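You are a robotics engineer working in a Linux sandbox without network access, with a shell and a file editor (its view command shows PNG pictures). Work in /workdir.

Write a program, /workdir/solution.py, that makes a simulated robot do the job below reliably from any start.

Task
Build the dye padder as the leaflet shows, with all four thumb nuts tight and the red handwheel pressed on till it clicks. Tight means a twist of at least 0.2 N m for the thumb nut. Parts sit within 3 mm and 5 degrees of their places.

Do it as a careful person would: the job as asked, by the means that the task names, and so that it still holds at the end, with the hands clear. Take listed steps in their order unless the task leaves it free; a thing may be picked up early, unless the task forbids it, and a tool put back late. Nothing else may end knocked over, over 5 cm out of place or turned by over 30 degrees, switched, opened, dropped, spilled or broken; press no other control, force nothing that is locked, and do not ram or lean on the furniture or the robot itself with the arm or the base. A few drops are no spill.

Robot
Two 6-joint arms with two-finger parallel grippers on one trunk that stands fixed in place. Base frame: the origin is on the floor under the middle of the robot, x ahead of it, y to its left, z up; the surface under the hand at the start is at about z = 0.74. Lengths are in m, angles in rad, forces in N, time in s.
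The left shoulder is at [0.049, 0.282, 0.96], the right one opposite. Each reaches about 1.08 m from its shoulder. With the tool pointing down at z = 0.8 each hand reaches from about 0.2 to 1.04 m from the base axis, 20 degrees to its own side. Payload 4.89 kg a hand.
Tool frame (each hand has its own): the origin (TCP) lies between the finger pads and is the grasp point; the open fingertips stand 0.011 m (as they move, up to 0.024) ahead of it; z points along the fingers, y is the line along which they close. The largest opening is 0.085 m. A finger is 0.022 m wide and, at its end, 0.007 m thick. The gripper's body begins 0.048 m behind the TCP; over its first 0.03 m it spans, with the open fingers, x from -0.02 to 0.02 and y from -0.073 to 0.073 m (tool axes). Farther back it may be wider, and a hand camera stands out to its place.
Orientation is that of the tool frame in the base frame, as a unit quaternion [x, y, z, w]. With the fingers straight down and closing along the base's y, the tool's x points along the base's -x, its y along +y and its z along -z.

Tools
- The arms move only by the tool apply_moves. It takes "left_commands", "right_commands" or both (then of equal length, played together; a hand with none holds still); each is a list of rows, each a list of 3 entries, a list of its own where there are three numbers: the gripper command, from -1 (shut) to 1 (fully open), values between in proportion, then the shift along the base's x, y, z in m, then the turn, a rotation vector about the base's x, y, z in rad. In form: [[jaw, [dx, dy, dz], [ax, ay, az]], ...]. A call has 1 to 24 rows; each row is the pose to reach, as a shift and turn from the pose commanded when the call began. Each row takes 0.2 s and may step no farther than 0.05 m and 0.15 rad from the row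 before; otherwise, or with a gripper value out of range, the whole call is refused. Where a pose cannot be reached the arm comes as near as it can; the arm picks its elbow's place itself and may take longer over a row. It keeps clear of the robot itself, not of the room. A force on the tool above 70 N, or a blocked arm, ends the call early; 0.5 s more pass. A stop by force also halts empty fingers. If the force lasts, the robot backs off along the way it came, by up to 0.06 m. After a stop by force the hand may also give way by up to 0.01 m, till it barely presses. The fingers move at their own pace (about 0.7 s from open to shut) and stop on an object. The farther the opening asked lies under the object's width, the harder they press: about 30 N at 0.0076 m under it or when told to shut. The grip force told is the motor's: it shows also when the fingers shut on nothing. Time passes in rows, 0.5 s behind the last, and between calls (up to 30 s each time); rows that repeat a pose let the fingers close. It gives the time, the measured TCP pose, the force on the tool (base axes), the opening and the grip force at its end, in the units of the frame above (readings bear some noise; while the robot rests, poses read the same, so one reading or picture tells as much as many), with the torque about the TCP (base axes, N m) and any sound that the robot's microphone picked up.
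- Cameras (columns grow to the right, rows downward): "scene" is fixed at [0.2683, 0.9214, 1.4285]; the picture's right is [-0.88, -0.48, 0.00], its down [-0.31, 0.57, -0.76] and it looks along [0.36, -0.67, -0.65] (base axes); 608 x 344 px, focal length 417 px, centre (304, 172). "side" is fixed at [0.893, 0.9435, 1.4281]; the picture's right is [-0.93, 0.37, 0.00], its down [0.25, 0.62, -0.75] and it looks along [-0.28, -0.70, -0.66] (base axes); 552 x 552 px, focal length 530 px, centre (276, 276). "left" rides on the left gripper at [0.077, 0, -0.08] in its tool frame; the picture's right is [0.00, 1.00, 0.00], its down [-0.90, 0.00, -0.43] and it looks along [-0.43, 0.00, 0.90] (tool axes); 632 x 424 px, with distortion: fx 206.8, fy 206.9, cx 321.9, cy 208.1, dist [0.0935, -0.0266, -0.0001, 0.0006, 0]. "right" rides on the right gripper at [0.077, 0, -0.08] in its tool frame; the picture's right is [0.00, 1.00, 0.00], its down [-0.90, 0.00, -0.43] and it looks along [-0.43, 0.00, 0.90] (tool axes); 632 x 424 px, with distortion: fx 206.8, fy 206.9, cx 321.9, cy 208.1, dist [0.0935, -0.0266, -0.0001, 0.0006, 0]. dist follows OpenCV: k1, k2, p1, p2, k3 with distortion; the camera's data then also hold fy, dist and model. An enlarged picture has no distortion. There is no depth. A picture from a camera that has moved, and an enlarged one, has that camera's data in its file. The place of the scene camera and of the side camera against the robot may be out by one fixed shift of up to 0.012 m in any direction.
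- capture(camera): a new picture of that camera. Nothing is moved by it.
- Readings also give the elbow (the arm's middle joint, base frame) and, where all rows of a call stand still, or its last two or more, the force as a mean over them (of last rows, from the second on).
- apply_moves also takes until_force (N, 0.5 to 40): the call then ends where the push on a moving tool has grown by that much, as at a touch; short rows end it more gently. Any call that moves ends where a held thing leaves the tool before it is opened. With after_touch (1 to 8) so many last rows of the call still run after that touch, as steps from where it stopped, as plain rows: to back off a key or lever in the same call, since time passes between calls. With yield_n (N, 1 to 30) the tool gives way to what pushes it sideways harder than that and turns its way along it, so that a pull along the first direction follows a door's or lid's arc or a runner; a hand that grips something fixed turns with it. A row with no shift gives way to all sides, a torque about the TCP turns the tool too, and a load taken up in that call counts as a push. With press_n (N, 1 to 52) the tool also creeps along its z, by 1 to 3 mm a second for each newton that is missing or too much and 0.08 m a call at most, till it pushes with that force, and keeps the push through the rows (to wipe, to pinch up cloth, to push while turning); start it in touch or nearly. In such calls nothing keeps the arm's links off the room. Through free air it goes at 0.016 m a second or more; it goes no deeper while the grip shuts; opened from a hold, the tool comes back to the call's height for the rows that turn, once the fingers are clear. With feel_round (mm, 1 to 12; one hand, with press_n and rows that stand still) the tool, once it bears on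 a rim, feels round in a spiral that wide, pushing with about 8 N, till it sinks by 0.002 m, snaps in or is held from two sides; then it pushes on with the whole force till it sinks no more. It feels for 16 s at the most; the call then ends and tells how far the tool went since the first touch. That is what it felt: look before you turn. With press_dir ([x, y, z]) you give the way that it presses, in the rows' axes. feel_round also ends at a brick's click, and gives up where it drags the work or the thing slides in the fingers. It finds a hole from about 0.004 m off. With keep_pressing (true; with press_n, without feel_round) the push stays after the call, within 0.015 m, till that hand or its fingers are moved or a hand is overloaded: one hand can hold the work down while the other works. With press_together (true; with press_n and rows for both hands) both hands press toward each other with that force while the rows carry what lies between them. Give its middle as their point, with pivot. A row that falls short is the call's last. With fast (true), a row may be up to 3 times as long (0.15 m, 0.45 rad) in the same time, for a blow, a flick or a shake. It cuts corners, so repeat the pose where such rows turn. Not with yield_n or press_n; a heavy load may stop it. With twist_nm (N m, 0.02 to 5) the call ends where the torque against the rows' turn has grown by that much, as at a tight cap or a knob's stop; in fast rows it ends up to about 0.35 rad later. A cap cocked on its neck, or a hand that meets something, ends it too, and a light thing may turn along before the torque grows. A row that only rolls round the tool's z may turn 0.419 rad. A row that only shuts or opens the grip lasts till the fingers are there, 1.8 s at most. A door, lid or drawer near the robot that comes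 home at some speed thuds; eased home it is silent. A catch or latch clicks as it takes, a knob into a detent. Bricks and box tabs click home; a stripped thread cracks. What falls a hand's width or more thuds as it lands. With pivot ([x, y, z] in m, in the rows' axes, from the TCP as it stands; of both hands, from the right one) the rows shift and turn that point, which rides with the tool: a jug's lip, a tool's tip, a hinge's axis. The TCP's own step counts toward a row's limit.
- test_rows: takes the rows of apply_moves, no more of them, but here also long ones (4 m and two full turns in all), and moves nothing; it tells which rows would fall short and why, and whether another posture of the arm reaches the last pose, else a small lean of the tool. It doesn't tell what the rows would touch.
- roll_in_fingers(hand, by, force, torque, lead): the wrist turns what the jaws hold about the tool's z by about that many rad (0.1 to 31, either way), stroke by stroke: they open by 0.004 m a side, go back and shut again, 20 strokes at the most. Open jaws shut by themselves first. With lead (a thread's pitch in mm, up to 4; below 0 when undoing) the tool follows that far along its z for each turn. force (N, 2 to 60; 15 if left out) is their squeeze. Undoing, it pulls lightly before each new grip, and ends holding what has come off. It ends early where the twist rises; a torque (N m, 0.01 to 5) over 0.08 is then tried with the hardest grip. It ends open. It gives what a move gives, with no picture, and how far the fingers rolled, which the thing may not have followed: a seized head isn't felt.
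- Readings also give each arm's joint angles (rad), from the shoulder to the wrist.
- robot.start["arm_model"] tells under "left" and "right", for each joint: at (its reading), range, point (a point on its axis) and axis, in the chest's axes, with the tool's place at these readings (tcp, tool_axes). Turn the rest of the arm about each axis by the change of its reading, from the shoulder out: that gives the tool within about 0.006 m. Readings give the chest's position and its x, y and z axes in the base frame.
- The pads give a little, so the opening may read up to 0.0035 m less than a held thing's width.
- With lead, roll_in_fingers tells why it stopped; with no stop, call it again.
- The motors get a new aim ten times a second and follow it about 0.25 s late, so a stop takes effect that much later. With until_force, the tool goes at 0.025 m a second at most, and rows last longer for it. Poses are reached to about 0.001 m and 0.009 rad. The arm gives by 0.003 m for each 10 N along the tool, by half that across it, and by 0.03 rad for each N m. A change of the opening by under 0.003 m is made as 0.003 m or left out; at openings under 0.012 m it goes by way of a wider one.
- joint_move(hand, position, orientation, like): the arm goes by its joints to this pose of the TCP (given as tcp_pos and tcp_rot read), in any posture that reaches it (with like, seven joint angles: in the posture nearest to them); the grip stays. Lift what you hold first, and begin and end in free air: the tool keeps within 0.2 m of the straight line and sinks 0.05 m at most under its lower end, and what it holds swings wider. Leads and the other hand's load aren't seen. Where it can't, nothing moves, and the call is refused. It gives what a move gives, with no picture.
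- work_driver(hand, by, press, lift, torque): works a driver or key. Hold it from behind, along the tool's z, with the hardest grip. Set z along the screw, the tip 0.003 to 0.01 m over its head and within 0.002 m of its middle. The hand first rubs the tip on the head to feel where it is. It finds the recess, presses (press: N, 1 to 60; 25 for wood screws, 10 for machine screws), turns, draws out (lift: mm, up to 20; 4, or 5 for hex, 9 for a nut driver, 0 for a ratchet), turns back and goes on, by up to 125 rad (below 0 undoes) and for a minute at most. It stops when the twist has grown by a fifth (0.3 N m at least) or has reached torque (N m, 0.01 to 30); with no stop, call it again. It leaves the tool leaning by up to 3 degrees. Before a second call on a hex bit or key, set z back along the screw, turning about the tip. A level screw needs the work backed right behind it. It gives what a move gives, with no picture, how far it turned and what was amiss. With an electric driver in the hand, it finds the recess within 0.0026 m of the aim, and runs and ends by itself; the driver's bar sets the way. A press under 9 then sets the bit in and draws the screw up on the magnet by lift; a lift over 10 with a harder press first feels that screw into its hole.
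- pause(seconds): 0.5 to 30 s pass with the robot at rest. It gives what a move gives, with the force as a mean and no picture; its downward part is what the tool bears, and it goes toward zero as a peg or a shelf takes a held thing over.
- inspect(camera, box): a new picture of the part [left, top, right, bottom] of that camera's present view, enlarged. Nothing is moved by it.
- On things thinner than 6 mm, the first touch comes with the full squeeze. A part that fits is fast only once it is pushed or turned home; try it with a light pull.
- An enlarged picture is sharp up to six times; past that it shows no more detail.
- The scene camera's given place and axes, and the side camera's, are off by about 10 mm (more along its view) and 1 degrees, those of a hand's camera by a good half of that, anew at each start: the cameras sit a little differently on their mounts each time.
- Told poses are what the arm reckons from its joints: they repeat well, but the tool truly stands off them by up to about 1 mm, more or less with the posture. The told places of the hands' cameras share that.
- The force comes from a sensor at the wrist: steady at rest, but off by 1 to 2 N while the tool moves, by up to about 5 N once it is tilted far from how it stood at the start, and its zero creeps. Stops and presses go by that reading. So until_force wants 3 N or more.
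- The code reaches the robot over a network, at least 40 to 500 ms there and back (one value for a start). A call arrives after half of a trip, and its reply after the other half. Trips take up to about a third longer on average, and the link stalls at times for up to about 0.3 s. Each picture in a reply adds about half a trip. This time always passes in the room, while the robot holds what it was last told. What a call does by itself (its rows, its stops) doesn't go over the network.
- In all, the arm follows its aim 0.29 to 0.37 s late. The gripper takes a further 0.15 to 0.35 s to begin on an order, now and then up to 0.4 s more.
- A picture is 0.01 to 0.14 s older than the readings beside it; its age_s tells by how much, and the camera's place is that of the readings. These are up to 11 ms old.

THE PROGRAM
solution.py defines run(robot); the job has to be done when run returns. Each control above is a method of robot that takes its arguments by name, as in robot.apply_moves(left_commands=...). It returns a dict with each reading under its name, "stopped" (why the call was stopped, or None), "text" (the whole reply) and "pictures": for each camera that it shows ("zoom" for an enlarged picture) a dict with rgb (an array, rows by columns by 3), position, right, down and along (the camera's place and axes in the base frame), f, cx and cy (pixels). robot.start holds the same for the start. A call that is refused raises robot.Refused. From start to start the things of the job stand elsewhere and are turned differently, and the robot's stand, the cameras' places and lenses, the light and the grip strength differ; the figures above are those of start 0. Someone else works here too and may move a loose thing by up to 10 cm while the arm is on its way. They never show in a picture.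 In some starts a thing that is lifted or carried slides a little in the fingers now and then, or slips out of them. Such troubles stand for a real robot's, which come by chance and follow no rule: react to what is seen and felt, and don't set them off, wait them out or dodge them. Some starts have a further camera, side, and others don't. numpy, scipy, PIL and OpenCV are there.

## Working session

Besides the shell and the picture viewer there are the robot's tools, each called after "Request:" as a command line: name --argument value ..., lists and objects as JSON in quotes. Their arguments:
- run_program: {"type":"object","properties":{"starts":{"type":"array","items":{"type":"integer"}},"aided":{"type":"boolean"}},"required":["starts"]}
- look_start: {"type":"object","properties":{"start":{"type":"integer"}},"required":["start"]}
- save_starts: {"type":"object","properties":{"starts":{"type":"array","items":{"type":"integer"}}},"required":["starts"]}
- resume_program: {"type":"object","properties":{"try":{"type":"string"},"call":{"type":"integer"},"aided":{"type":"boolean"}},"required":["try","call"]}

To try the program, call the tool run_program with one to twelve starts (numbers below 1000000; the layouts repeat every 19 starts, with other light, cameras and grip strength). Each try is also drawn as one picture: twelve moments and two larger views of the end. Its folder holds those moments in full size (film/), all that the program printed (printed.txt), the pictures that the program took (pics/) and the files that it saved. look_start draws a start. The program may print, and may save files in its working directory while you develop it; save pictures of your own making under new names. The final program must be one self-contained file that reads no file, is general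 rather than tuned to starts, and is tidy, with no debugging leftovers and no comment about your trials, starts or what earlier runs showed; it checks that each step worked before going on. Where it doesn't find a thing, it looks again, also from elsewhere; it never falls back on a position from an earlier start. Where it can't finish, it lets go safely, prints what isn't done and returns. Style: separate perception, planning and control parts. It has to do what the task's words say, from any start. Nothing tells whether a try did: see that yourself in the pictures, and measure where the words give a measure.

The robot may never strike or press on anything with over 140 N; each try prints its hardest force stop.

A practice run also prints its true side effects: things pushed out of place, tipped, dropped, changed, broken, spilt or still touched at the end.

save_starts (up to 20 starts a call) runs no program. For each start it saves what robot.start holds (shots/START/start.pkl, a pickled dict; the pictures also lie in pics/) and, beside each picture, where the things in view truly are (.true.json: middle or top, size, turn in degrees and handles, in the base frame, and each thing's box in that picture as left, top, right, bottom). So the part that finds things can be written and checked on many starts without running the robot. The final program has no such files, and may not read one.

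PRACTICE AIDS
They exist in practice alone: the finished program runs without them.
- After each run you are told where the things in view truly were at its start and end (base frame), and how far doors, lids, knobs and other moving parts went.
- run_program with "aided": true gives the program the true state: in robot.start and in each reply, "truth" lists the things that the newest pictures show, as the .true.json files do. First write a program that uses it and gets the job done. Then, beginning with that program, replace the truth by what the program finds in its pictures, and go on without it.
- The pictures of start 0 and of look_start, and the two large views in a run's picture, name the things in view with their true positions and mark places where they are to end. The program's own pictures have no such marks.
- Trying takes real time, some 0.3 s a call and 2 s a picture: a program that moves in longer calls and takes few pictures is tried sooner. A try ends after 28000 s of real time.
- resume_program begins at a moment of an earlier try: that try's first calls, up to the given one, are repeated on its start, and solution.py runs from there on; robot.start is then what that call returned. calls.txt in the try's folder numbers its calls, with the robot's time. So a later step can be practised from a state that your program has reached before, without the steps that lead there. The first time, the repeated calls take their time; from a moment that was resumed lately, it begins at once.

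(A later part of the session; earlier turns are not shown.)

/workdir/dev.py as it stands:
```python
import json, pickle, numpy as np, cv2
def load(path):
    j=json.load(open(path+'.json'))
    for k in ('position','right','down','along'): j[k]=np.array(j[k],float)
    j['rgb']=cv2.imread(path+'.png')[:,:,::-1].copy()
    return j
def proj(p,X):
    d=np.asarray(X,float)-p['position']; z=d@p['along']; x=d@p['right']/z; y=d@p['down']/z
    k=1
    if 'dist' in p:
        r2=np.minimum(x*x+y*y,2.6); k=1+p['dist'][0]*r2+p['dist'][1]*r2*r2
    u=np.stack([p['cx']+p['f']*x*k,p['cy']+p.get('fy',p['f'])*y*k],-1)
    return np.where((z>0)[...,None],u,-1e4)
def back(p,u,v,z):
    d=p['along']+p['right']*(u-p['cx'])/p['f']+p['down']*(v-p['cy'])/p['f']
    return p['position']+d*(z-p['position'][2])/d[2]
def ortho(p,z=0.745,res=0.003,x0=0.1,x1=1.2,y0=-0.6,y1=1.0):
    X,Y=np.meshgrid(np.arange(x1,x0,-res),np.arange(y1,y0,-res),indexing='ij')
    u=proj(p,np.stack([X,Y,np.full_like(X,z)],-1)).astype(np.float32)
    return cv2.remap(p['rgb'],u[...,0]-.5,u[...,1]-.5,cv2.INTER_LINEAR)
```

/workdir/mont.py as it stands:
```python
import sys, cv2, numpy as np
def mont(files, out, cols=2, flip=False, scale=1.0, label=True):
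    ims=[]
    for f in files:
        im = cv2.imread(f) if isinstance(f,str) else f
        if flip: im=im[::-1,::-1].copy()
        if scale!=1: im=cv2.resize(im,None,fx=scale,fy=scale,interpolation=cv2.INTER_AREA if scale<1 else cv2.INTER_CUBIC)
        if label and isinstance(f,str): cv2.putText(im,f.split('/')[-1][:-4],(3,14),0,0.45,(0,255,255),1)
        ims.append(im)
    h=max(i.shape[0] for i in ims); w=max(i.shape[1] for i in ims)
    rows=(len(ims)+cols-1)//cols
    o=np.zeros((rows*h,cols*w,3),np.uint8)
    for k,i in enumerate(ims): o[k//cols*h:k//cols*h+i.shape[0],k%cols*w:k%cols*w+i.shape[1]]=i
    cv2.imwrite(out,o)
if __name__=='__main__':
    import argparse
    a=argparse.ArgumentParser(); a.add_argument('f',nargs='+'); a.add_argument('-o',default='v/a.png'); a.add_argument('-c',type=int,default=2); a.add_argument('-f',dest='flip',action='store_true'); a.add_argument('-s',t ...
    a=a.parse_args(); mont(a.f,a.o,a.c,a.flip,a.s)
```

Request:
run_program --starts '[0,2,3]' --aided true

```text
start 0: the program ran to its end; ended at 41 s after 24 calls; force stops 0; side effects: none; picture: runs/005_start0/film.png
truly, at the start (base frame, m): padder base middle [0.585, 0.237, 0.81], turned 58.0 degrees; dye trough middle [0.829, 0.609, 0.759], turned 177.0 degrees; dip bar middle [0.746, 0.461, 0.754], turned 90.0 degrees; bottom bearing block middle [0.791, 0.095, 0.75], turned -91.0 degrees; bottom bearing block middle [0.666, -0.198, 0.766], turned -144.0 degrees; double bearing block middle [0.755, -0.04, 0.768], turned -113.0 degrees; double bearing block middle [0.768, -0.089, 0.768], turned -90.0 degrees; cap bearing block middle [0.768, -0.139, 0.757], turned -90.0 degrees; cap bearing block middle [0.768, -0.189, 0.757],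 turned -90.0 degrees; black roller middle [0.638, 0.54, 0.77], turned -180.0 degrees; orange roller middle [0.571, 0.55, 0.77], turned -180.0 degrees; spring buffer middle [0.723, 0.061, 0.758], turned 73.0 degrees; spring buffer middle [0.558, 0.06, 0.758], turned 127.0 degrees; spring buffer middle [0.627, 0.049, 0.758], turned -85.0 degrees; spring buffer middle [0.78, 0.009, 0.758], turned -158.0 degrees; thumb nut middle [0.552, -0.036, 0.755], turned 74.0 degrees
truly, at the end (base frame, m): padder base middle [0.508, 0.222, 0.81], turned 21.0 degrees; dye trough middle [0.829, 0.609, 0.759], turned 177.0 degrees; dip bar middle [0.746, 0.461, 0.754], turned 90.0 degrees; bottom bearing block middle [0.791, 0.095, 0.75], turned -91.0 degrees; bottom bearing block middle [0.666, -0.198, 0.766], turned -144.0 degrees; double bearing block middle [0.755, -0.04, 0.768], turned -113.0 degrees; double bearing block middle [0.768, -0.089, 0.768], turned -90.0 degrees; cap bearing block middle [0.768, -0.139, 0.757], turned -90.0 degrees; cap bearing block middle [0.768, -0.189, 0.757], turned -90.0 degrees; black roller middle [0.638, 0.54, 0.77], turned -180.0 degrees; orange roller middle [0.571, 0.55, 0.77], turned -180.0 degrees; spring buffer middle [0.723, 0.061, 0.758], turned 73.0 degrees; spring buffer middle [0.558, 0.06, 0.758], turned 127.0 degrees; spring buffer middle [0.627, 0.049, 0.758], turned -85.0 degrees; spring buffer middle [0.78, 0.009, 0.758], turned -158.0 degrees; thumb nut middle [0.552, -0.036, 0.755], turned 74.0 degrees
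523] [4.1, -3.7, -1.1] [0.1, 0.19, -0.08] 0.0639 29.4 [0.584, 0.237, 0.81] 58.0 0
2.3 9.3 None [0.5228, 0.1756, 0.8527] [2.3, -3.0, -7.7] [0.21, 0.32, -0.2] 0.0639 29.5 [0.583, 0.237, 0.81] 57.0 0
2.5 11.0 None [0.5219, 0.1762, 0.8533] [3.0, -3.4, -13.4] [0.23, 0.15, -0.28] 0.0639 30.1 [0.582, 0.237, 0.81] 57.0 0
1.9 12.5 None [0.5225, 0.1777, 0.856] [3.9, 0.5, -16.4] [0.16, -0.11, -0.26] 0.0639 29.8 [0.583, 0.238, 0.812] 57.0 1
2.7 14.0 None [0.5216, 0.1763, 0.8533] [-6.2, -0.7, 3.7] [0.11, -0.03, -0.16] 0.0639 29.9 [0.582, 0.237, 0.81] 57.0 0
2.1 15.5 None [0.5159, 0.1763, 0.8528] [12.8, -1.3, 2.0] [-0.04, -0.08, -0.3] 0.0639 30.2 [0.579, 0.236, 0.81] 56.0 0
2.2 16.9 None [0.5035, 0.1768, 0.8524] [13.5, -0.9, -6.0] [0.23, 0.21, -0.07] 0.0636 29.1 [0.571, 0.234, 0.81] 52.0 0
2.4 18.4 None [0.4918, 0.177, 0.8526] [11.5, 1.6, -0.3] [0.08, -0.06, 0.24] 0.0629 27.5 [0.564, 0.232, 0.81] 48.0 0
4.9 21.4 stopped in row 3 (left hand): the held thing left the tool; the commanded pose is now the measured one [0.4778, 0.1752, 0.8519] [-0.2, -1.1, 0.2] [0.14, 0.02, -0.01] 0.0082 29.9 [0.541, 0.234, 0.81] 36.0 0
2.7 22.9 None [0.4699, 0.176, 0.8519] [11.8, 1.5, 0.2] [0.46, -0.04, -0.04] 0.0082 29.8 [0.536, 0.233, 0.81] 34.0 0
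2.2 24.4 None [0.4578, 0.1763, 0.852] [10.5, 1.0, 0.4] [0.39, -0.09, 0.0] 0.0082 30.0 [0.528, 0.229, 0.81] 30.0 0
3.1 25.9 None [0.4457, 0.1763, 0.8518] [13.0, 0.0, 0.2] [0.36, 0.09, -0.04] 0.0082 30.2 [0.519, 0.225, 0.81] 26.0 0
2.8 27.3 None [0.4335, 0.176, 0.852] [12.8, -0.8, 0.1] [0.39, -0.01, -0.05] 0.0082 30.1 [0.51, 0.22, 0.81] 22.0 0
2.5 28.8 None [0.4331, 0.1759, 0.8521] [10.3, 1.6, -0.3] [0.15, 0.06, 0.11] 0.0082 29.6 [0.51, 0.22, 0.81] 22.0 0
2.7 30.4 None [0.4328, 0.1759, 0.8521] [7.4, 0.4, 0.4] [0.18, -0.04, 0.04] 0.0082 29.8 [0.51, 0.22, 0.81] 22.0 0
2.6 31.9 None [0.4319, 0.1758, 0.8521] [7.6, 1.1, 0.0] [0.16, 0.01, 0.02] 0.0082 30.0 [0.51, 0.22, 0.81] 22.0 0
2.1 33.4 None [0.4316, 0.1761, 0.852] [3.8, 1.8, -0.3] [0.24, -0.06, 0.07] 0.0082 29.8 [0.51, 0.22, 0.81] 22.0 0
2.3 34.9 None [0.4309, 0.1763, 0.852] [3.9, 2.6, -0.1] [0.17, -0.05, 0.07] 0.0082 29.6 [0.51, 0.22, 0.81] 22.0 0
2.7 36.5 None [0.4304, 0.1768, 0.852] [0.8, 4.0, -0.3] [0.22, 0.09, 0.04] 0.0082 29.8 [0.51, 0.22, 0.81] 22.0 0
3.8 39.0 None [0.4304, 0.1757, 0.8531] [0.5, -4.3, 1.3] [0.29, 0.06, 0.04] 0.0843 0.1 [0.508, 0.221, 0.81] 21.0 0
1.9 40.9 None [0.4296, 0.1754, 1.0022] [-0.6, -0.5, -0.2] [0.09, -0.07, -0.02] 0.0847 0.0 [0.508, 0.222, 0.81] 21.0 0
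end 01:22:21

start 2: the program ran to its end; ended at 39 s after 24 calls; force stops 0; side effects: none; picture: runs/005_start2/film.png
truly, at the start (base frame, m): padder base middle [0.586, 0.287, 0.81], turned 127.0 degrees; dye trough middle [0.778, 0.677, 0.76], turned -179.0 degrees; dip bar middle [0.746, 0.511, 0.754], turned 90.0 degrees; bottom bearing block middle [0.768, 0.105, 0.766], turned -90.0 degrees; bottom bearing block middle [0.768, 0.055, 0.766], turned -90.0 degrees; double bearing block middle [0.768, 0.005, 0.768], turned -90.0 degrees; double bearing block middle [0.768, -0.045, 0.768], turned -90.0 degrees; cap bearing block middle [0.768, -0.095, 0.757], turned -90.0 degrees; cap bearing block middle [0.689, -0.184, 0.75], turned -86.0 degrees; black roller middle [0.639, 0.589, 0.77], turned -180.0 degrees; orange roller middle [0.572, 0.6, 0.77], turned -180.0 degrees; spring buffer middle [0.65, -0.067, 0.758], turned -144.0 degrees; spring buffer middle [0.602, 0.078, 0.758], turned -117.0 degrees; spring buffer middle [0.534, -0.001, 0.749], turned 91.0 degrees; spring buffer middle [0.704, -0.051, 0.758], turned -173.0 degrees; thumb nut middle [0.668, 0.085, 0.755], turned -90.0 degrees
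truly, at the end (base frame, m): padder base middle [0.504, 0.302, 0.81], turned 163.0 degrees; dye trough middle [0.778, 0.677, 0.76], turned -179.0 degrees; dip bar middle [0.746, 0.511, 0.754], turned 90.0 degrees; bottom bearing block middle [0.768, 0.105, 0.766], turned -90.0 degrees; bottom bearing block middle [0.768, 0.055, 0.766], turned -90.0 degrees; double bearing block middle [0.768, 0.005, 0.768], turned -90.0 degrees; double bearing block middle [0.768, -0.045, 0.768], turned -90.0 degrees; cap bearing block middle [0.768, -0.095, 0.757], turned -90.0 degrees; cap bearing block middle [0.689, -0.184, 0.75], turned -86.0 degrees; black roller middle [0.639, 0.589, 0.77], turned -180.0 degrees; orange roller middle [0.572, 0.6, 0.77], turned -180.0 degrees; spring buffer middle [0.65, -0.067, 0.758], turned -144.0 degrees; spring buffer middle [0.602, 0.078, 0.758], turned -117.0 degrees; spring buffer middle [0.534, -0.001, 0.749], turned 91.0 degrees; spring buffer middle [0.704, -0.051, 0.758], turned -173.0 degrees; thumb nut middle [0.668, 0.085, 0.755], turned -90.0 degrees
2, 0.45, 0.17] 0.064 30.6 [0.585, 0.287, 0.81] 127.0 0
2.2 8.7 None [0.519, 0.3428, 0.8519] [2.6, 1.1, -7.8] [-0.08, 0.2, 0.14] 0.064 31.2 [0.584, 0.287, 0.81] 128.0 0
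2.0 10.1 None [0.5182, 0.342, 0.8534] [3.9, -0.8, -16.3] [0.06, -0.03, 0.36] 0.064 30.8 [0.584, 0.287, 0.811] 128.0 0
2.0 11.5 None [0.5186, 0.341, 0.8558] [5.0, -2.9, -18.0] [-0.1, -0.09, 0.22] 0.064 30.7 [0.584, 0.286, 0.812] 128.0 1
2.6 13.0 None [0.5174, 0.3424, 0.8526] [-4.4, 1.3, 2.7] [0.3, -0.18, 0.23] 0.064 30.7 [0.583, 0.287, 0.81] 128.0 0
2.5 14.4 None [0.512, 0.3424, 0.8522] [15.0, -0.8, 1.4] [-0.21, 0.04, 0.08] 0.064 30.7 [0.58, 0.288, 0.81] 130.0 0
2.2 15.8 None [0.5, 0.342, 0.852] [12.5, -1.6, 2.3] [-0.13, 0.11, -0.25] 0.0636 30.1 [0.572, 0.289, 0.81] 133.0 0
2.2 17.3 None [0.4874, 0.3421, 0.8514] [12.2, -1.6, -0.9] [-0.04, 0.05, -0.25] 0.0628 28.5 [0.564, 0.292, 0.81] 136.0 0
3.8 19.4 stopped in row 3 (left hand): the held thing left the tool; the commanded pose is now the measured one [0.4707, 0.3419, 0.8499] [0.3, -0.2, -0.1] [0.04, 0.05, 0.0] 0.0433 1.3 [0.546, 0.29, 0.81] 146.0 0
2.1 20.8 None [0.4628, 0.3418, 0.8511] [12.7, -0.6, 0.3] [-0.06, -0.11, 0.01] 0.008 30.8 [0.535, 0.29, 0.81] 151.0 0
2.2 22.2 None [0.4509, 0.3416, 0.851] [11.1, -1.9, 6.9] [-0.24, -0.44, 0.03] 0.008 30.7 [0.526, 0.293, 0.81] 155.0 0
2.2 23.7 None [0.439, 0.3417, 0.8515] [13.4, -1.8, -0.3] [-0.28, -0.26, 0.03] 0.008 30.3 [0.517, 0.297, 0.81] 158.0 0
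2.8 25.1 None [0.4279, 0.3417, 0.8514] [15.7, -1.6, -0.2] [-0.02, -0.17, 0.05] 0.008 31.4 [0.508, 0.301, 0.81] 161.0 0
2.3 26.6 None [0.4274, 0.3425, 0.8512] [14.6, 0.8, -0.2] [-0.06, -0.11, 0.12] 0.008 30.9 [0.507, 0.301, 0.81] 161.0 0
2.4 28.0 None [0.4264, 0.3428, 0.8512] [14.4, 3.6, -0.3] [-0.03, -0.16, 0.09] 0.008 30.5 [0.506, 0.302, 0.81] 162.0 0
2.2 29.4 None [0.4268, 0.3433, 0.8512] [12.6, 5.1, 0.3] [0.14, -0.12, 0.13] 0.008 30.3 [0.506, 0.302, 0.81] 162.0 0
3.3 30.9 None [0.4262, 0.3433, 0.8512] [12.5, 4.6, 0.3] [0.04, 0.03, 0.19] 0.008 30.9 [0.505, 0.302, 0.81] 162.0 0
2.5 32.4 None [0.4271, 0.343, 0.8514] [12.2, 3.8, 0.0] [0.12, -0.12, 0.13] 0.008 30.4 [0.505, 0.302, 0.81] 162.0 0
2.4 33.8 None [0.4266, 0.3429, 0.8515] [11.6, 0.3, -0.1] [0.06, -0.18, 0.1] 0.008 30.9 [0.504, 0.302, 0.81] 163.0 0
3.2 36.7 None [0.4265, 0.3429, 0.8514] [-0.1, -0.1, -0.6] [0.02, -0.02, -0.01] 0.0848 0.0 [0.504, 0.302, 0.81] 163.0 0
2.4 38.5 None [0.4224, 0.3415, 0.9999] [-0.5, 0.3, -0.5] [-0.05, -0.05, -0.01] 0.0848 0.0 [0.504, 0.302, 0.81] 163.0 0
end 01:22:14

start 3: the program ran to its end; ended at 33 s after 24 calls; force stops 0; side effects: none; picture: runs/005_start3/film.png
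truly, at the start (base frame, m): padder base middle [0.607, 0.27, 0.81], turned -21.0 degrees; dye trough middle [0.789, 0.646, 0.76], turned 87.0 degrees; dip bar middle [0.761, 0.458, 0.754], turned 89.0 degrees; bottom bearing block middle [0.757, 0.068, 0.766], turned -86.0 degrees; bottom bearing block middle [0.791, 0.0, 0.766], turned -18.0 degrees; double bearing block middle [0.621, -0.132, 0.768], turned -11.0 degrees; double bearing block middle [0.556, -0.075, 0.768], turned -168.0 degrees; cap bearing block middle [0.748, -0.104, 0.757], turned 164.0 degrees; cap bearing block middle [0.784, -0.224, 0.75], turned -88.0 degrees; black roller middle [0.654, 0.538, 0.77], turned 179.0 degrees; orange roller middle [0.587, 0.549, 0.77], turned 179.0 degrees; spring buffer middle [0.542, 0.055, 0.758], turned -176.0 degrees; spring buffer middle [0.679, 0.07, 0.758], turned 39.0 degrees; spring buffer middle [0.621, -0.058, 0.758], turned -41.0 degrees; spring buffer middle [0.804, -0.07, 0.758], turned -14.0 degrees; thumb nut middle [0.617, 0.082, 0.75], turned 172.0 degrees
truly, at the end (base frame, m): padder base middle [0.543, 0.28, 0.81], turned 5.0 degrees; dye trough middle [0.789, 0.646, 0.76], turned 87.0 degrees; dip bar middle [0.761, 0.458, 0.754], turned 89.0 degrees; bottom bearing block middle [0.757, 0.068, 0.766], turned -86.0 degrees; bottom bearing block middle [0.791, 0.0, 0.766], turned -18.0 degrees; double bearing block middle [0.621, -0.132, 0.768], turned -11.0 degrees; double bearing block middle [0.556, -0.075, 0.768], turned -168.0 degrees; cap bearing block middle [0.748, -0.104, 0.757], turned 164.0 degrees; cap bearing block middle [0.784, -0.224, 0.75], turned -88.0 degrees; black roller middle [0.654, 0.538, 0.77], turned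 179.0 degrees; orange roller middle [0.587, 0.549, 0.77], turned 179.0 degrees; spring buffer middle [0.542, 0.055, 0.758], turned -176.0 degrees; spring buffer middle [0.679, 0.07, 0.758], turned 39.0 degrees; spring buffer middle [0.621, -0.058, 0.758], turned -41.0 degrees; spring buffer middle [0.804, -0.07, 0.758], turned -14.0 degrees; thumb nut middle [0.617, 0.082, 0.75], turned 172.0 degrees
-7.5, -5.5] [0.64, -0.18, 0.05] 0.064 43.8 [0.606, 0.271, 0.81] -22.0 0
2.0 7.8 None [0.5344, 0.3187, 0.8509] [0.6, -4.0, -11.7] [-0.27, 0.16, -0.35] 0.064 44.3 [0.606, 0.271, 0.81] -22.0 0
2.1 9.0 None [0.5351, 0.319, 0.8521] [2.1, -3.7, -16.6] [-0.03, 0.01, -0.14] 0.064 43.8 [0.607, 0.271, 0.811] -22.0 0
2.0 10.3 None [0.5352, 0.319, 0.8554] [5.1, -4.0, -18.7] [-0.15, 0.13, -0.06] 0.064 43.5 [0.606, 0.272, 0.812] -22.0 1
2.4 11.6 None [0.533, 0.32, 0.8507] [-7.8, -0.3, 2.8] [-0.43, 0.57, 0.02] 0.064 43.7 [0.605, 0.272, 0.81] -22.0 0
2.0 12.8 None [0.5287, 0.3197, 0.8507] [15.2, -1.8, -5.7] [-0.45, 0.25, 0.21] 0.064 44.0 [0.602, 0.273, 0.81] -21.0 0
2.2 14.1 None [0.5168, 0.3201, 0.8505] [15.7, -2.1, -3.4] [-0.12, 0.01, 0.25] 0.064 43.6 [0.593, 0.276, 0.81] -19.0 0
2.1 15.4 None [0.5046, 0.3198, 0.8506] [14.5, 0.7, -4.0] [-0.29, 0.09, 0.1] 0.0637 42.9 [0.584, 0.278, 0.81] -16.0 0
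2.6 16.6 None [0.492, 0.3196, 0.8508] [13.1, -1.1, -1.4] [0.17, -0.03, -0.45] 0.0634 41.4 [0.575, 0.281, 0.81] -13.0 0
2.1 17.9 None [0.4796, 0.32, 0.8513] [9.7, -3.3, -0.9] [0.38, 0.14, -0.22] 0.062 35.7 [0.567, 0.285, 0.81] -10.0 0
1.9 19.2 stopped in row 3 (left hand): the held thing left the tool; the commanded pose is now the measured one [0.4687, 0.3252, 0.853] [-7.6, 7.2, 3.2] [-0.04, 0.28, 0.08] 0.0079 43.5 [0.558, 0.275, 0.81] -2.0 0
2.1 20.5 None [0.4632, 0.3234, 0.8529] [12.7, 1.5, -0.2] [-0.07, 0.13, 0.12] 0.0079 43.4 [0.555, 0.276, 0.81] 0.0 0
2.7 21.8 None [0.4521, 0.3222, 0.8531] [14.2, -1.8, 1.4] [-0.3, -0.2, 0.05] 0.0079 44.1 [0.547, 0.279, 0.81] 4.0 0
2.8 23.2 None [0.4508, 0.3231, 0.8529] [10.0, -1.2, -1.4] [-0.01, -0.11, 0.08] 0.0079 43.5 [0.546, 0.28, 0.81] 4.0 0
1.9 24.5 None [0.4505, 0.3242, 0.8529] [10.0, 3.6, -1.4] [-0.18, -0.16, 0.16] 0.0079 43.4 [0.546, 0.28, 0.81] 4.0 0
1.9 25.7 None [0.4506, 0.3249, 0.8529] [10.9, 5.3, -1.6] [-0.19, 0.12, 0.14] 0.0079 43.4 [0.545, 0.28, 0.81] 4.0 0
2.6 27.0 None [0.4499, 0.325, 0.8532] [9.4, 5.9, -0.4] [0.08, 0.12, 0.18] 0.0079 43.5 [0.544, 0.28, 0.81] 5.0 0
2.0 28.3 None [0.4496, 0.3253, 0.8532] [7.6, 9.7, 0.5] [-0.02, 0.15, 0.26] 0.0079 43.9 [0.544, 0.28, 0.81] 5.0 0
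1.9 29.5 None [0.4495, 0.3252, 0.8532] [8.8, 6.5, -1.3] [-0.07, 0.13, 0.21] 0.0079 43.3 [0.543, 0.28, 0.81] 5.0 0
2.2 31.6 None [0.4495, 0.3252, 0.8532] [-0.2, -0.3, -1.1] [0.05, -0.02, 0.0] 0.0851 0.0 [0.543, 0.28, 0.81] 5.0 0
2.3 33.4 None [0.4468, 0.3229, 1.0023] [0.8, -0.6, -0.9] [0.08, 0.11, -0.01] 0.0851 0.1 [0.543, 0.28, 0.81] 5.0 0
end 01:22:01
```

```bash
cd /workdir; for d in runs/00[567]*; do echo $d; cat $d/printed.txt; done
```

```text
runs/005_start0
begin 01:21:19
1.5 4.0 None [0.5227, 0.1768, 0.8503] [-0.2, -0.9, 0.2] [0.12, -0.03, -0.01] 0.0853 0.1 [0.585, 0.237, 0.81] 58.0 0
3.3 6.4 None [0.525, 0.175, 0.852] [6.7, -5.8, 3.4] [0.07, 0.16, -0.06] 0.0639 30.2 [0.584, 0.237, 0.81] 58.0 0
3.1 7.9 None [0.524, 0.1752, 0.8523] [4.1, -3.7, -1.1] [0.1, 0.19, -0.08] 0.0639 29.4 [0.584, 0.237, 0.81] 58.0 0
2.3 9.3 None [0.5228, 0.1756, 0.8527] [2.3, -3.0, -7.7] [0.21, 0.32, -0.2] 0.0639 29.5 [0.583, 0.237, 0.81] 57.0 0
2.5 11.0 None [0.5219, 0.1762, 0.8533] [3.0, -3.4, -13.4] [0.23, 0.15, -0.28] 0.0639 30.1 [0.582, 0.237, 0.81] 57.0 0
1.9 12.5 None [0.5225, 0.1777, 0.856] [3.9, 0.5, -16.4] [0.16, -0.11, -0.26] 0.0639 29.8 [0.583, 0.238, 0.812] 57.0 1
2.7 14.0 None [0.5216, 0.1763, 0.8533] [-6.2, -0.7, 3.7] [0.11, -0.03, -0.16] 0.0639 29.9 [0.582, 0.237, 0.81] 57.0 0
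2.1 15.5 None [0.5159, 0.1763, 0.8528] [12.8, -1.3, 2.0] [-0.04, -0.08, -0.3] 0.0639 30.2 [0.579, 0.236, 0.81] 56.0 0
2.2 16.9 None [0.5035, 0.1768, 0.8524] [13.5, -0.9, -6.0] [0.23, 0.21, -0.07] 0.0636 29.1 [0.571, 0.234, 0.81] 52.0 0
2.4 18.4 None [0.4918, 0.177, 0.8526] [11.5, 1.6, -0.3] [0.08, -0.06, 0.24] 0.0629 27.5 [0.564, 0.232, 0.81] 48.0 0
4.9 21.4 stopped in row 3 (left hand): the held thing left the tool; the commanded pose is now the measured one [0.4778, 0.1752, 0.8519] [-0.2, -1.1, 0.2] [0.14, 0.02, -0.01] 0.0082 29.9 [0.541, 0.234, 0.81] 36.0 0
2.7 22.9 None [0.4699, 0.176, 0.8519] [11.8, 1.5, 0.2] [0.46, -0.04, -0.04] 0.0082 29.8 [0.536, 0.233, 0.81] 34.0 0
2.2 24.4 None [0.4578, 0.1763, 0.852] [10.5, 1.0, 0.4] [0.39, -0.09, 0.0] 0.0082 30.0 [0.528, 0.229, 0.81] 30.0 0
3.1 25.9 None [0.4457, 0.1763, 0.8518] [13.0, 0.0, 0.2] [0.36, 0.09, -0.04] 0.0082 30.2 [0.519, 0.225, 0.81] 26.0 0
2.8 27.3 None [0.4335, 0.176, 0.852] [12.8, -0.8, 0.1] [0.39, -0.01, -0.05] 0.0082 30.1 [0.51, 0.22, 0.81] 22.0 0
2.5 28.8 None [0.4331, 0.1759, 0.8521] [10.3, 1.6, -0.3] [0.15, 0.06, 0.11] 0.0082 29.6 [0.51, 0.22, 0.81] 22.0 0
2.7 30.4 None [0.4328, 0.1759, 0.8521] [7.4, 0.4, 0.4] [0.18, -0.04, 0.04] 0.0082 29.8 [0.51, 0.22, 0.81] 22.0 0
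2.6 31.9 None [0.4319, 0.1758, 0.8521] [7.6, 1.1, 0.0] [0.16, 0.01, 0.02] 0.0082 30.0 [0.51, 0.22, 0.81] 22.0 0
2.1 33.4 None [0.4316, 0.1761, 0.852] [3.8, 1.8, -0.3] [0.24, -0.06, 0.07] 0.0082 29.8 [0.51, 0.22, 0.81] 22.0 0
2.3 34.9 None [0.4309, 0.1763, 0.852] [3.9, 2.6, -0.1] [0.17, -0.05, 0.07] 0.0082 29.6 [0.51, 0.22, 0.81] 22.0 0
2.7 36.5 None [0.4304, 0.1768, 0.852] [0.8, 4.0, -0.3] [0.22, 0.09, 0.04] 0.0082 29.8 [0.51, 0.22, 0.81] 22.0 0
3.8 39.0 None [0.4304, 0.1757, 0.8531] [0.5, -4.3, 1.3] [0.29, 0.06, 0.04] 0.0843 0.1 [0.508, 0.221, 0.81] 21.0 0
1.9 40.9 None [0.4296, 0.1754, 1.0022] [-0.6, -0.5, -0.2] [0.09, -0.07, -0.02] 0.0847 0.0 [0.508, 0.222, 0.81] 21.0 0
end 01:22:21
runs/005_start2
begin 01:21:16
1.4 3.5 None [0.5187, 0.3417, 0.8501] [0.2, -0.1, 0.3] [0.01, 0.02, 0.02] 0.0853 0.1 [0.586, 0.287, 0.81] 127.0 0
2.7 5.8 None [0.521, 0.3436, 0.8518] [5.4, 5.2, 5.2] [-0.27, 0.43, -0.14] 0.064 30.1 [0.586, 0.287, 0.81] 127.0 0
2.7 7.2 None [0.5202, 0.3433, 0.8517] [6.4, 4.5, -2.2] [-0.42, 0.45, 0.17] 0.064 30.6 [0.585, 0.287, 0.81] 127.0 0
2.2 8.7 None [0.519, 0.3428, 0.8519] [2.6, 1.1, -7.8] [-0.08, 0.2, 0.14] 0.064 31.2 [0.584, 0.287, 0.81] 128.0 0
2.0 10.1 None [0.5182, 0.342, 0.8534] [3.9, -0.8, -16.3] [0.06, -0.03, 0.36] 0.064 30.8 [0.584, 0.287, 0.811] 128.0 0
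2.0 11.5 None [0.5186, 0.341, 0.8558] [5.0, -2.9, -18.0] [-0.1, -0.09, 0.22] 0.064 30.7 [0.584, 0.286, 0.812] 128.0 1
2.6 13.0 None [0.5174, 0.3424, 0.8526] [-4.4, 1.3, 2.7] [0.3, -0.18, 0.23] 0.064 30.7 [0.583, 0.287, 0.81] 128.0 0
2.5 14.4 None [0.512, 0.3424, 0.8522] [15.0, -0.8, 1.4] [-0.21, 0.04, 0.08] 0.064 30.7 [0.58, 0.288, 0.81] 130.0 0
2.2 15.8 None [0.5, 0.342, 0.852] [12.5, -1.6, 2.3] [-0.13, 0.11, -0.25] 0.0636 30.1 [0.572, 0.289, 0.81] 133.0 0
2.2 17.3 None [0.4874, 0.3421, 0.8514] [12.2, -1.6, -0.9] [-0.04, 0.05, -0.25] 0.0628 28.5 [0.564, 0.292, 0.81] 136.0 0
3.8 19.4 stopped in row 3 (left hand): the held thing left the tool; the commanded pose is now the measured one [0.4707, 0.3419, 0.8499] [0.3, -0.2, -0.1] [0.04, 0.05, 0.0] 0.0433 1.3 [0.546, 0.29, 0.81] 146.0 0
2.1 20.8 None [0.4628, 0.3418, 0.8511] [12.7, -0.6, 0.3] [-0.06, -0.11, 0.01] 0.008 30.8 [0.535, 0.29, 0.81] 151.0 0
2.2 22.2 None [0.4509, 0.3416, 0.851] [11.1, -1.9, 6.9] [-0.24, -0.44, 0.03] 0.008 30.7 [0.526, 0.293, 0.81] 155.0 0
2.2 23.7 None [0.439, 0.3417, 0.8515] [13.4, -1.8, -0.3] [-0.28, -0.26, 0.03] 0.008 30.3 [0.517, 0.297, 0.81] 158.0 0
2.8 25.1 None [0.4279, 0.3417, 0.8514] [15.7, -1.6, -0.2] [-0.02, -0.17, 0.05] 0.008 31.4 [0.508, 0.301, 0.81] 161.0 0
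2.3 26.6 None [0.4274, 0.3425, 0.8512] [14.6, 0.8, -0.2] [-0.06, -0.11, 0.12] 0.008 30.9 [0.507, 0.301, 0.81] 161.0 0
2.4 28.0 None [0.4264, 0.3428, 0.8512] [14.4, 3.6, -0.3] [-0.03, -0.16, 0.09] 0.008 30.5 [0.506, 0.302, 0.81] 162.0 0
2.2 29.4 None [0.4268, 0.3433, 0.8512] [12.6, 5.1, 0.3] [0.14, -0.12, 0.13] 0.008 30.3 [0.506, 0.302, 0.81] 162.0 0
3.3 30.9 None [0.4262, 0.3433, 0.8512] [12.5, 4.6, 0.3] [0.04, 0.03, 0.19] 0.008 30.9 [0.505, 0.302, 0.81] 162.0 0
2.5 32.4 None [0.4271, 0.343, 0.8514] [12.2, 3.8, 0.0] [0.12, -0.12, 0.13] 0.008 30.4 [0.505, 0.302, 0.81] 162.0 0
2.4 33.8 None [0.4266, 0.3429, 0.8515] [11.6, 0.3, -0.1] [0.06, -0.18, 0.1] 0.008 30.9 [0.504, 0.302, 0.81] 163.0 0
3.2 36.7 None [0.4265, 0.3429, 0.8514] [-0.1, -0.1, -0.6] [0.02, -0.02, -0.01] 0.0848 0.0 [0.504, 0.302, 0.81] 163.0 0
2.4 38.5 None [0.4224, 0.3415, 0.9999] [-0.5, 0.3, -0.5] [-0.05, -0.05, -0.01] 0.0848 0.0 [0.504, 0.302, 0.81] 163.0 0
end 01:22:14
runs/005_start3
begin 01:21:09
1.4 3.0 None [0.5358, 0.3196, 0.8495] [0.5, -0.9, 0.3] [0.13, 0.06, 0.03] 0.0851 0.1 [0.607, 0.27, 0.81] -21.0 0
3.1 5.2 None [0.5343, 0.3173, 0.8508] [-5.3, -11.5, 5.7] [0.26, 0.07, -0.02] 0.064 43.6 [0.606, 0.27, 0.81] -21.0 0
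2.5 6.5 None [0.5343, 0.3182, 0.8507] [-1.4, -7.5, -5.5] [0.64, -0.18, 0.05] 0.064 43.8 [0.606, 0.271, 0.81] -22.0 0
2.0 7.8 None [0.5344, 0.3187, 0.8509] [0.6, -4.0, -11.7] [-0.27, 0.16, -0.35] 0.064 44.3 [0.606, 0.271, 0.81] -22.0 0
2.1 9.0 None [0.5351, 0.319, 0.8521] [2.1, -3.7, -16.6] [-0.03, 0.01, -0.14] 0.064 43.8 [0.607, 0.271, 0.811] -22.0 0
2.0 10.3 None [0.5352, 0.319, 0.8554] [5.1, -4.0, -18.7] [-0.15, 0.13, -0.06] 0.064 43.5 [0.606, 0.272, 0.812] -22.0 1
2.4 11.6 None [0.533, 0.32, 0.8507] [-7.8, -0.3, 2.8] [-0.43, 0.57, 0.02] 0.064 43.7 [0.605, 0.272, 0.81] -22.0 0
2.0 12.8 None [0.5287, 0.3197, 0.8507] [15.2, -1.8, -5.7] [-0.45, 0.25, 0.21] 0.064 44.0 [0.602, 0.273, 0.81] -21.0 0
2.2 14.1 None [0.5168, 0.3201, 0.8505] [15.7, -2.1, -3.4] [-0.12, 0.01, 0.25] 0.064 43.6 [0.593, 0.276, 0.81] -19.0 0
2.1 15.4 None [0.5046, 0.3198, 0.8506] [14.5, 0.7, -4.0] [-0.29, 0.09, 0.1] 0.0637 42.9 [0.584, 0.278, 0.81] -16.0 0
2.6 16.6 None [0.492, 0.3196, 0.8508] [13.1, -1.1, -1.4] [0.17, -0.03, -0.45] 0.0634 41.4 [0.575, 0.281, 0.81] -13.0 0
2.1 17.9 None [0.4796, 0.32, 0.8513] [9.7, -3.3, -0.9] [0.38, 0.14, -0.22] 0.062 35.7 [0.567, 0.285, 0.81] -10.0 0
1.9 19.2 stopped in row 3 (left hand): the held thing left the tool; the commanded pose is now the measured one [0.4687, 0.3252, 0.853] [-7.6, 7.2, 3.2] [-0.04, 0.28, 0.08] 0.0079 43.5 [0.558, 0.275, 0.81] -2.0 0
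2.1 20.5 None [0.4632, 0.3234, 0.8529] [12.7, 1.5, -0.2] [-0.07, 0.13, 0.12] 0.0079 43.4 [0.555, 0.276, 0.81] 0.0 0
2.7 21.8 None [0.4521, 0.3222, 0.8531] [14.2, -1.8, 1.4] [-0.3, -0.2, 0.05] 0.0079 44.1 [0.547, 0.279, 0.81] 4.0 0
2.8 23.2 None [0.4508, 0.3231, 0.8529] [10.0, -1.2, -1.4] [-0.01, -0.11, 0.08] 0.0079 43.5 [0.546, 0.28, 0.81] 4.0 0
1.9 24.5 None [0.4505, 0.3242, 0.8529] [10.0, 3.6, -1.4] [-0.18, -0.16, 0.16] 0.0079 43.4 [0.546, 0.28, 0.81] 4.0 0
1.9 25.7 None [0.4506, 0.3249, 0.8529] [10.9, 5.3, -1.6] [-0.19, 0.12, 0.14] 0.0079 43.4 [0.545, 0.28, 0.81] 4.0 0
2.6 27.0 None [0.4499, 0.325, 0.8532] [9.4, 5.9, -0.4] [0.08, 0.12, 0.18] 0.0079 43.5 [0.544, 0.28, 0.81] 5.0 0
2.0 28.3 None [0.4496, 0.3253, 0.8532] [7.6, 9.7, 0.5] [-0.02, 0.15, 0.26] 0.0079 43.9 [0.544, 0.28, 0.81] 5.0 0
1.9 29.5 None [0.4495, 0.3252, 0.8532] [8.8, 6.5, -1.3] [-0.07, 0.13, 0.21] 0.0079 43.3 [0.543, 0.28, 0.81] 5.0 0
2.2 31.6 None [0.4495, 0.3252, 0.8532] [-0.2, -0.3, -1.1] [0.05, -0.02, 0.0] 0.0851 0.0 [0.543, 0.28, 0.81] 5.0 0
2.3 33.4 None [0.4468, 0.3229, 1.0023] [0.8, -0.6, -0.9] [0.08, 0.11, -0.01] 0.0851 0.1 [0.543, 0.28, 0.81] 5.0 0
end 01:22:01
```

```bash
cd /workdir; python3 -c "
from dev import *
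from scipy.spatial.transform import Rotation as R
np.set_printoptions(precision=4,suppress=True,linewidth=200)
from mont import mont
ims=[]
for i in range(0,19,2):
    s=pickle.load(open(f'shots/{i}/start.pkl','rb'))
    out=[]
    for h in ('left','right'):
        p=s['pictures'][h]; Rt=R.from_quat(s[h+'_tcp_rot']).as_matrix()
        Rc=np.stack([p['right'],p['down'],p['along']],1)
        m=s['arm_model'][h]; Rm=np.array(m['tool_axes']).T
        out+= [Rt.T@(p['position']-s[h+'_tcp_pos']), Rm.T@(p['position']-np.array(m['tcp'])-s['chest position']),(Rm.T@Rc)[:,2]]
    print(i,*out,p['cx'],p['cy'],p['dist'][:2])
    ims.append(s['pictures']['left']['rgb'][220:,100:540,::-1])
mont(ims[:6],'v/a.png',3)
"; cat runs/003_start0/pics/015_zoom.json
```

```text
0 [ 0.0775  0.0007 -0.0805] [ 0.0776  0.0007 -0.0803] [-0.4307  0.0008  0.9025] [ 0.0773 -0.0002 -0.0793] [ 0.0772  0.     -0.0793] [-0.4307  0.0007  0.9025] 321.9 208.1 [ 0.0935 -0.0266]
2 [ 0.0765 -0.0008 -0.0806] [ 0.0764 -0.0008 -0.0805] [-0.4304 -0.0007  0.9026] [ 0.0765  0.0003 -0.0795] [ 0.0765  0.0002 -0.0794] [-0.4304 -0.0009  0.9027] 321.9 208.1 [ 0.0935 -0.0266]
4 [ 0.0777  0.0005 -0.0805] [ 0.0779  0.0003 -0.0808] [-0.4292 -0.0003  0.9031] [ 0.0773 -0.0006 -0.0794] [ 0.0773 -0.0005 -0.0797] [-0.4292 -0.      0.9033] 321.9 208.1 [ 0.0935 -0.0266]
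6 [ 0.0762  0.0005 -0.0807] [ 0.0761  0.0005 -0.0806] [-0.431   0.0001  0.9023] [ 0.0769  0.0007 -0.0794] [ 0.0769  0.0006 -0.0793] [-0.4309 -0.0004  0.9024] 321.9 208.1 [ 0.0935 -0.0266]
8 [ 0.0776  0.001  -0.0806] [ 0.0776  0.0009 -0.0808] [-0.4309 -0.0003  0.9024] [ 0.0775 -0.0003 -0.0792] [ 0.0775 -0.0002 -0.0793] [-0.4312 -0.0001  0.9022] 321.9 208.1 [ 0.0935 -0.0266]
10 [ 0.0763 -0.0002 -0.0805] [ 0.0764 -0.0003 -0.0805] [-0.4276 -0.0011  0.904 ] [ 0.0765  0.0004 -0.0794] [ 0.0766  0.0003 -0.0795] [-0.4276 -0.0009  0.9039] 321.9 208.1 [ 0.0935 -0.0266]
12 [ 0.0775  0.0002 -0.0802] [ 0.0776  0.0004 -0.0805] [-0.4296  0.0004  0.903 ] [ 0.077  -0.0003 -0.0792] [ 0.0774 -0.0002 -0.0795] [-0.4296  0.0004  0.9029] 321.9 208.1 [ 0.0935 -0.0266]
14 [ 0.0775 -0.0007 -0.0805] [ 0.0775 -0.0009 -0.0807] [-0.4303  0.0022  0.9027] [ 0.0766 -0.0005 -0.0794] [ 0.0767 -0.0006 -0.0796] [-0.4304  0.0021  0.9026] 321.9 208.1 [ 0.0935 -0.0266]
16 [ 0.0764  0.0002 -0.0804] [ 0.0764  0.0004 -0.0804] [-0.4306  0.0019  0.9025] [ 0.0768  0.0005 -0.0796] [ 0.0767  0.0008 -0.0795] [-0.4306  0.002   0.9025] 321.9 208.1 [ 0.0935 -0.0266]
18 [ 0.0773  0.0008 -0.0805] [ 0.0775  0.0008 -0.0806] [-0.431   0.      0.9024] [ 0.0776  0.     -0.0795] [ 0.0775  0.0004 -0.0793] [-0.431  -0.0002  0.9024] 321.9 208.1 [ 0.0935 -0.0266]
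{"position": [0.5627, 0.2411, 1.0804], "right": [0.005, 1.0, 0.0004], "down": [0.9028, -0.0046, 0.43], "along": [0.43, -0.0018, -0.9028], "f": 518.4, "cx": 322.8, "cy": 410.3, "age_s": 0.041}
```

View /workdir/v/a.png

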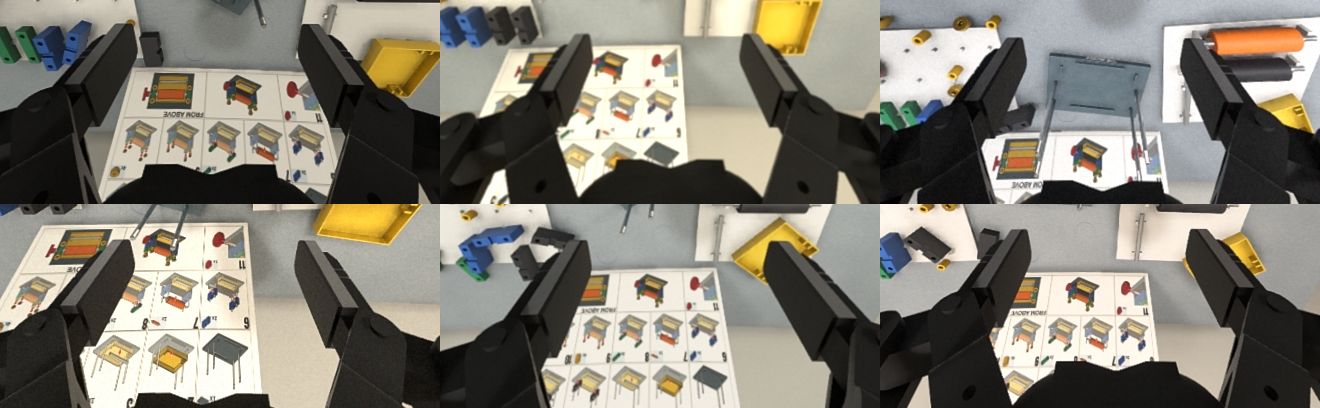

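```bash
mkdir -p /workdir/src /workdir/exp; cd /workdir; cat > src/00_head.py <<'EOF'
"""Builds the dye padder of the leaflet with a two-armed robot.

Parts of this file: geometry, models of the things, perception, planning, control, the job.
Lengths are in m, angles in rad, forces in N. A pose is a 4 x 4 matrix in the robot's base frame.
"""
import itertools

import cv2
import numpy as np
from scipy import ndimage
from scipy.optimize import least_squares
from scipy.spatial.transform import Rotation

MM = 0.001
TABLE_Z = 0.74
EX, EY, EZ = np.eye(3)


class Trouble(Exception):
    """A step did not work out."""


EOF
cat > src/10_geometry.py <<'EOF'
# ---------------------------------------------------------------------------------------------
# Geometry
# ---------------------------------------------------------------------------------------------

DOWN = np.diag([-1.0, 1.0, -1.0])


def unit(v):
    v = np.asarray(v, float)
    return v / np.maximum(np.linalg.norm(v, axis=-1, keepdims=True), 1e-12)


def wrap(angle):
    return (angle + np.pi) % (2 * np.pi) - np.pi


def rot(vector):
    return cv2.Rodrigues(np.asarray(vector, float))[0]


def rotvec(matrix):
    return Rotation.from_matrix(matrix[:3, :3]).as_rotvec()


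def pose(position=(0, 0, 0), axes=None):
    T = np.eye(4)
    T[:3, 3] = position
    if axes is not None:
        T[:3, :3] = axes
    return T


def inverse(T):
    return pose(-T[:3, :3].T @ T[:3, 3], T[:3, :3].T)


def apply(T, points):
    return np.asarray(points, float) @ T[:3, :3].T + T[:3, 3]


def shifted(T, shift):
    return pose(T[:3, 3] + shift, T[:3, :3])


def nudged(T, step):
    """T shifted by step[:3] and turned about its own origin by step[3:], both in the base's axes."""
    return pose(T[:3, 3] + step[:3], rot(step[3:]) @ T[:3, :3])


def difference(A, B):
    """The step that nudges A to B."""
    return np.r_[B[:3, 3] - A[:3, 3], rotvec(B[:3, :3] @ A[:3, :3].T)]


def angle_between(a, b):
    return np.arctan2(np.linalg.norm(np.cross(a, b)), np.dot(a, b))


def turn_onto(a, b):
    """The rotation vector of the shortest turn from direction a to direction b."""
    axis = np.cross(a, b)
    if np.linalg.norm(axis) < 1e-9 and np.dot(a, b) < 0:
        axis = np.cross(a, EX if abs(a[0]) < 0.9 else EY)
    return unit(axis) * angle_between(a, b)


def heading(v):
    return np.arctan2(v[1], v[0])


def level(angle):
    return np.array([np.cos(angle), np.sin(angle), 0.0])


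def tool_pose(position, yaw=0.0, lean=(0, 0, 0)):
    """The tool pointing down, turned by yaw and then leant by a rotation vector."""
    return pose(position, rot(lean) @ rot(yaw * EZ) @ DOWN)


def lean_and_yaw(T):
    lean = turn_onto(-EZ, T[:3, 2])
    return lean, heading(rot(-lean) @ -T[:3, 0])


EOF
cat > exp/e1.py <<'EOF'
import time, pickle
SIDES = {"left": 1, "right": -1}
def arm_state(name, T):
    side = SIDES[name]; base = np.array([0.06, 0.42 * side, 0.96])
    z = T[:3, 2]; p5 = T[:3, 3] - 0.242 * z; d = p5 - base
    h = heading(d) + side * np.arcsin(min(1, 0.134 / np.hypot(d[0], d[1])))
    e, n = level(h), level(h + np.pi / 2)
    w = unit(np.cross(z, n)); p4 = p5 - 0.1 * w
    span = np.hypot((p4 - base) @ e, p4[2] - base[2])
    roll = np.arctan2(np.cross(w, -T[:3, 0]) @ -z, w @ -T[:3, 0])
    return span, roll, h
class Hand:
    def __init__(s, robot, name):
        s.robot, s.name = robot, name; s.take(robot.start); s.aim = s.tcp.copy(); s.jaw = 1
    def take(s, r):
        s.r = r
        s.tcp = pose(r[s.name + '_tcp_pos'], Rotation.from_quat(r[s.name + '_tcp_rot']).as_matrix())
        s.width = r[s.name + '_gripper_width']; s.force = np.array(r[s.name + '_ft_force'])
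    def play(s, poses, jaw=None, **k):
        if jaw is not None: s.jaw = jaw
        for i in range(0, len(poses), 24):
            part = poses[i:i + 24]
            rows = [[float(s.jaw), d[:3].tolist(), d[3:].tolist()] for d in (difference(s.aim, P) for P in part)]
            r = s.robot.apply_moves(**{s.name + '_commands': rows}, **k); s.take(r)
            if r['stopped']:
                print(r['stopped']); s.aim = s.tcp.copy(); return r
            s.aim = part[-1]
        return r
    def path(s, A, B, step=0.045, turn=0.14):
        (la, ya), (lb, yb) = lean_and_yaw(A), lean_and_yaw(B)
        ha, hb = arm_state(s.name, A)[2], arm_state(s.name, B)[2]
        ya = ha + wrap(ya - ha); yb = hb + wrap(yb - hb)
        n = int(np.ceil(max(np.linalg.norm(B[:3, 3] - A[:3, 3]) / step, (abs(yb - ya) + np.linalg.norm(lb - la)) / turn, 1)))
        return [tool_pose(A[:3, 3] + t * (B[:3, 3] - A[:3, 3]), ya + t * (yb - ya), la + t * (lb - la)) for t in np.arange(1, n + 1) / n]
    def go(s, *targets, jaw=None, step=0.045, hold=1, **k):
        P = []; A = s.aim
        for B in targets: P += s.path(A, B, step); A = B
        return s.play(P + [A] * hold, jaw, **k)
MOUNT = pose([0.077, 0, -0.08], np.array([[0, 1, 0], [-0.9026, 0, -0.4305], [-0.4305, 0, 0.9026]]).T)
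LOG = []
def snap(h, pts=None, box=None, tag=''):
    if box is None:
        q = apply(inverse(h.tcp @ MOUNT), pts); x = q[:, :2] / q[:, 2:]; r2 = np.minimum((x ** 2).sum(1, keepdims=True), 2.6)
        u = x * (1 + 0.0935 * r2 - 0.0266 * r2 ** 2) * 206.8 + [321.9, 208.1]
        lo, hi = np.clip(u.min(0), 0, [620, 410]), np.clip(u.max(0), 10, [632, 424]); box = [float(v) for v in (*lo, *hi)]
    r = h.robot.inspect(camera=h.name, box=box); p = dict(r['pictures']['zoom'])
    p.update(tcp=h.tcp.copy(), aim=h.aim.copy(), hand=h.name, width=h.width, tag=tag, box=box, q=h.r[h.name + '_joint angles']); LOG.append(p); return p
def cube(c, r): return np.array(c) + np.array(list(itertools.product((-1, 1), repeat=3))) * r
def viewpose(target, dist, yaw, off=0.0):
    """camera looks at target from dist; tool leans by off about its own y (0: tool down)"""
    T = tool_pose([0, 0, 0], yaw) @ pose(axes=rot(off * EY)); C = T @ MOUNT
    return shifted(T, np.array(target) - dist * C[:3, 2] - C[:3, 3])
def save():
    for p in LOG: p['rgb'] = cv2.imencode('.png', p['rgb'])[1]
    pickle.dump(LOG, open('log.pkl', 'wb'))
EOF
cat > exp/e1run.py <<'EOF'
def run(robot):
    L, Rr = Hand(robot, 'left'), Hand(robot, 'right')
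    tr = robot.start['truth']; get = lambda n: [np.array(t['centre']) for t in tr if t['name'] == n]
    b = get('padder base')[0]; c = np.array([b[0], b[1], 0.76])
    Rr.go(tool_pose([0.45, -0.45, 1.05]))
    for yaw, d, off in [(0, .33, 0), (1.2, .33, 0), (2.2, .31, 0.2), (0,.28,0.4), (-1.2, .33, 0), (-2.2, .31, 0.2)]:
        L.go(viewpose(c, d, yaw, off)); snap(L, box=[166, 60, 476, 268], tag='cal')
        snap(L, cube(b, [.1,.1,.07]), tag='base')
    for j in (0.2, -1, 1):
        L.play([L.aim], j); snap(L, box=[200, 200, 444, 364], tag='fingers')
    L.go(tool_pose([0.45, 0.55, 1.05]))
    t = np.mean(get('double bearing block') + get('spring buffer') + get('cap bearing block'), 0); t[2] = 0.75
    for yaw, d, off in [(0, .27, 0), (1.2, .27, 0), (2.2, .27, 0.2), (0,.27,0.4), (-1.2, .27, 0), (-2.2, .27, 0.2)]:
        Rr.go(viewpose(t, d, yaw, off)); snap(Rr, box=[166, 60, 476, 268], tag='cal')
        snap(Rr, box=[166, 60, 476, 268], tag='again')
    for j in (0.2, -1, 1):
        Rr.play([Rr.aim], j); snap(Rr, box=[200, 200, 444, 364], tag='fingers')
    save()
EOF
cat src/00_head.py src/10_geometry.py exp/e1.py exp/e1run.py > solution.py
```

```text
(no output)
```

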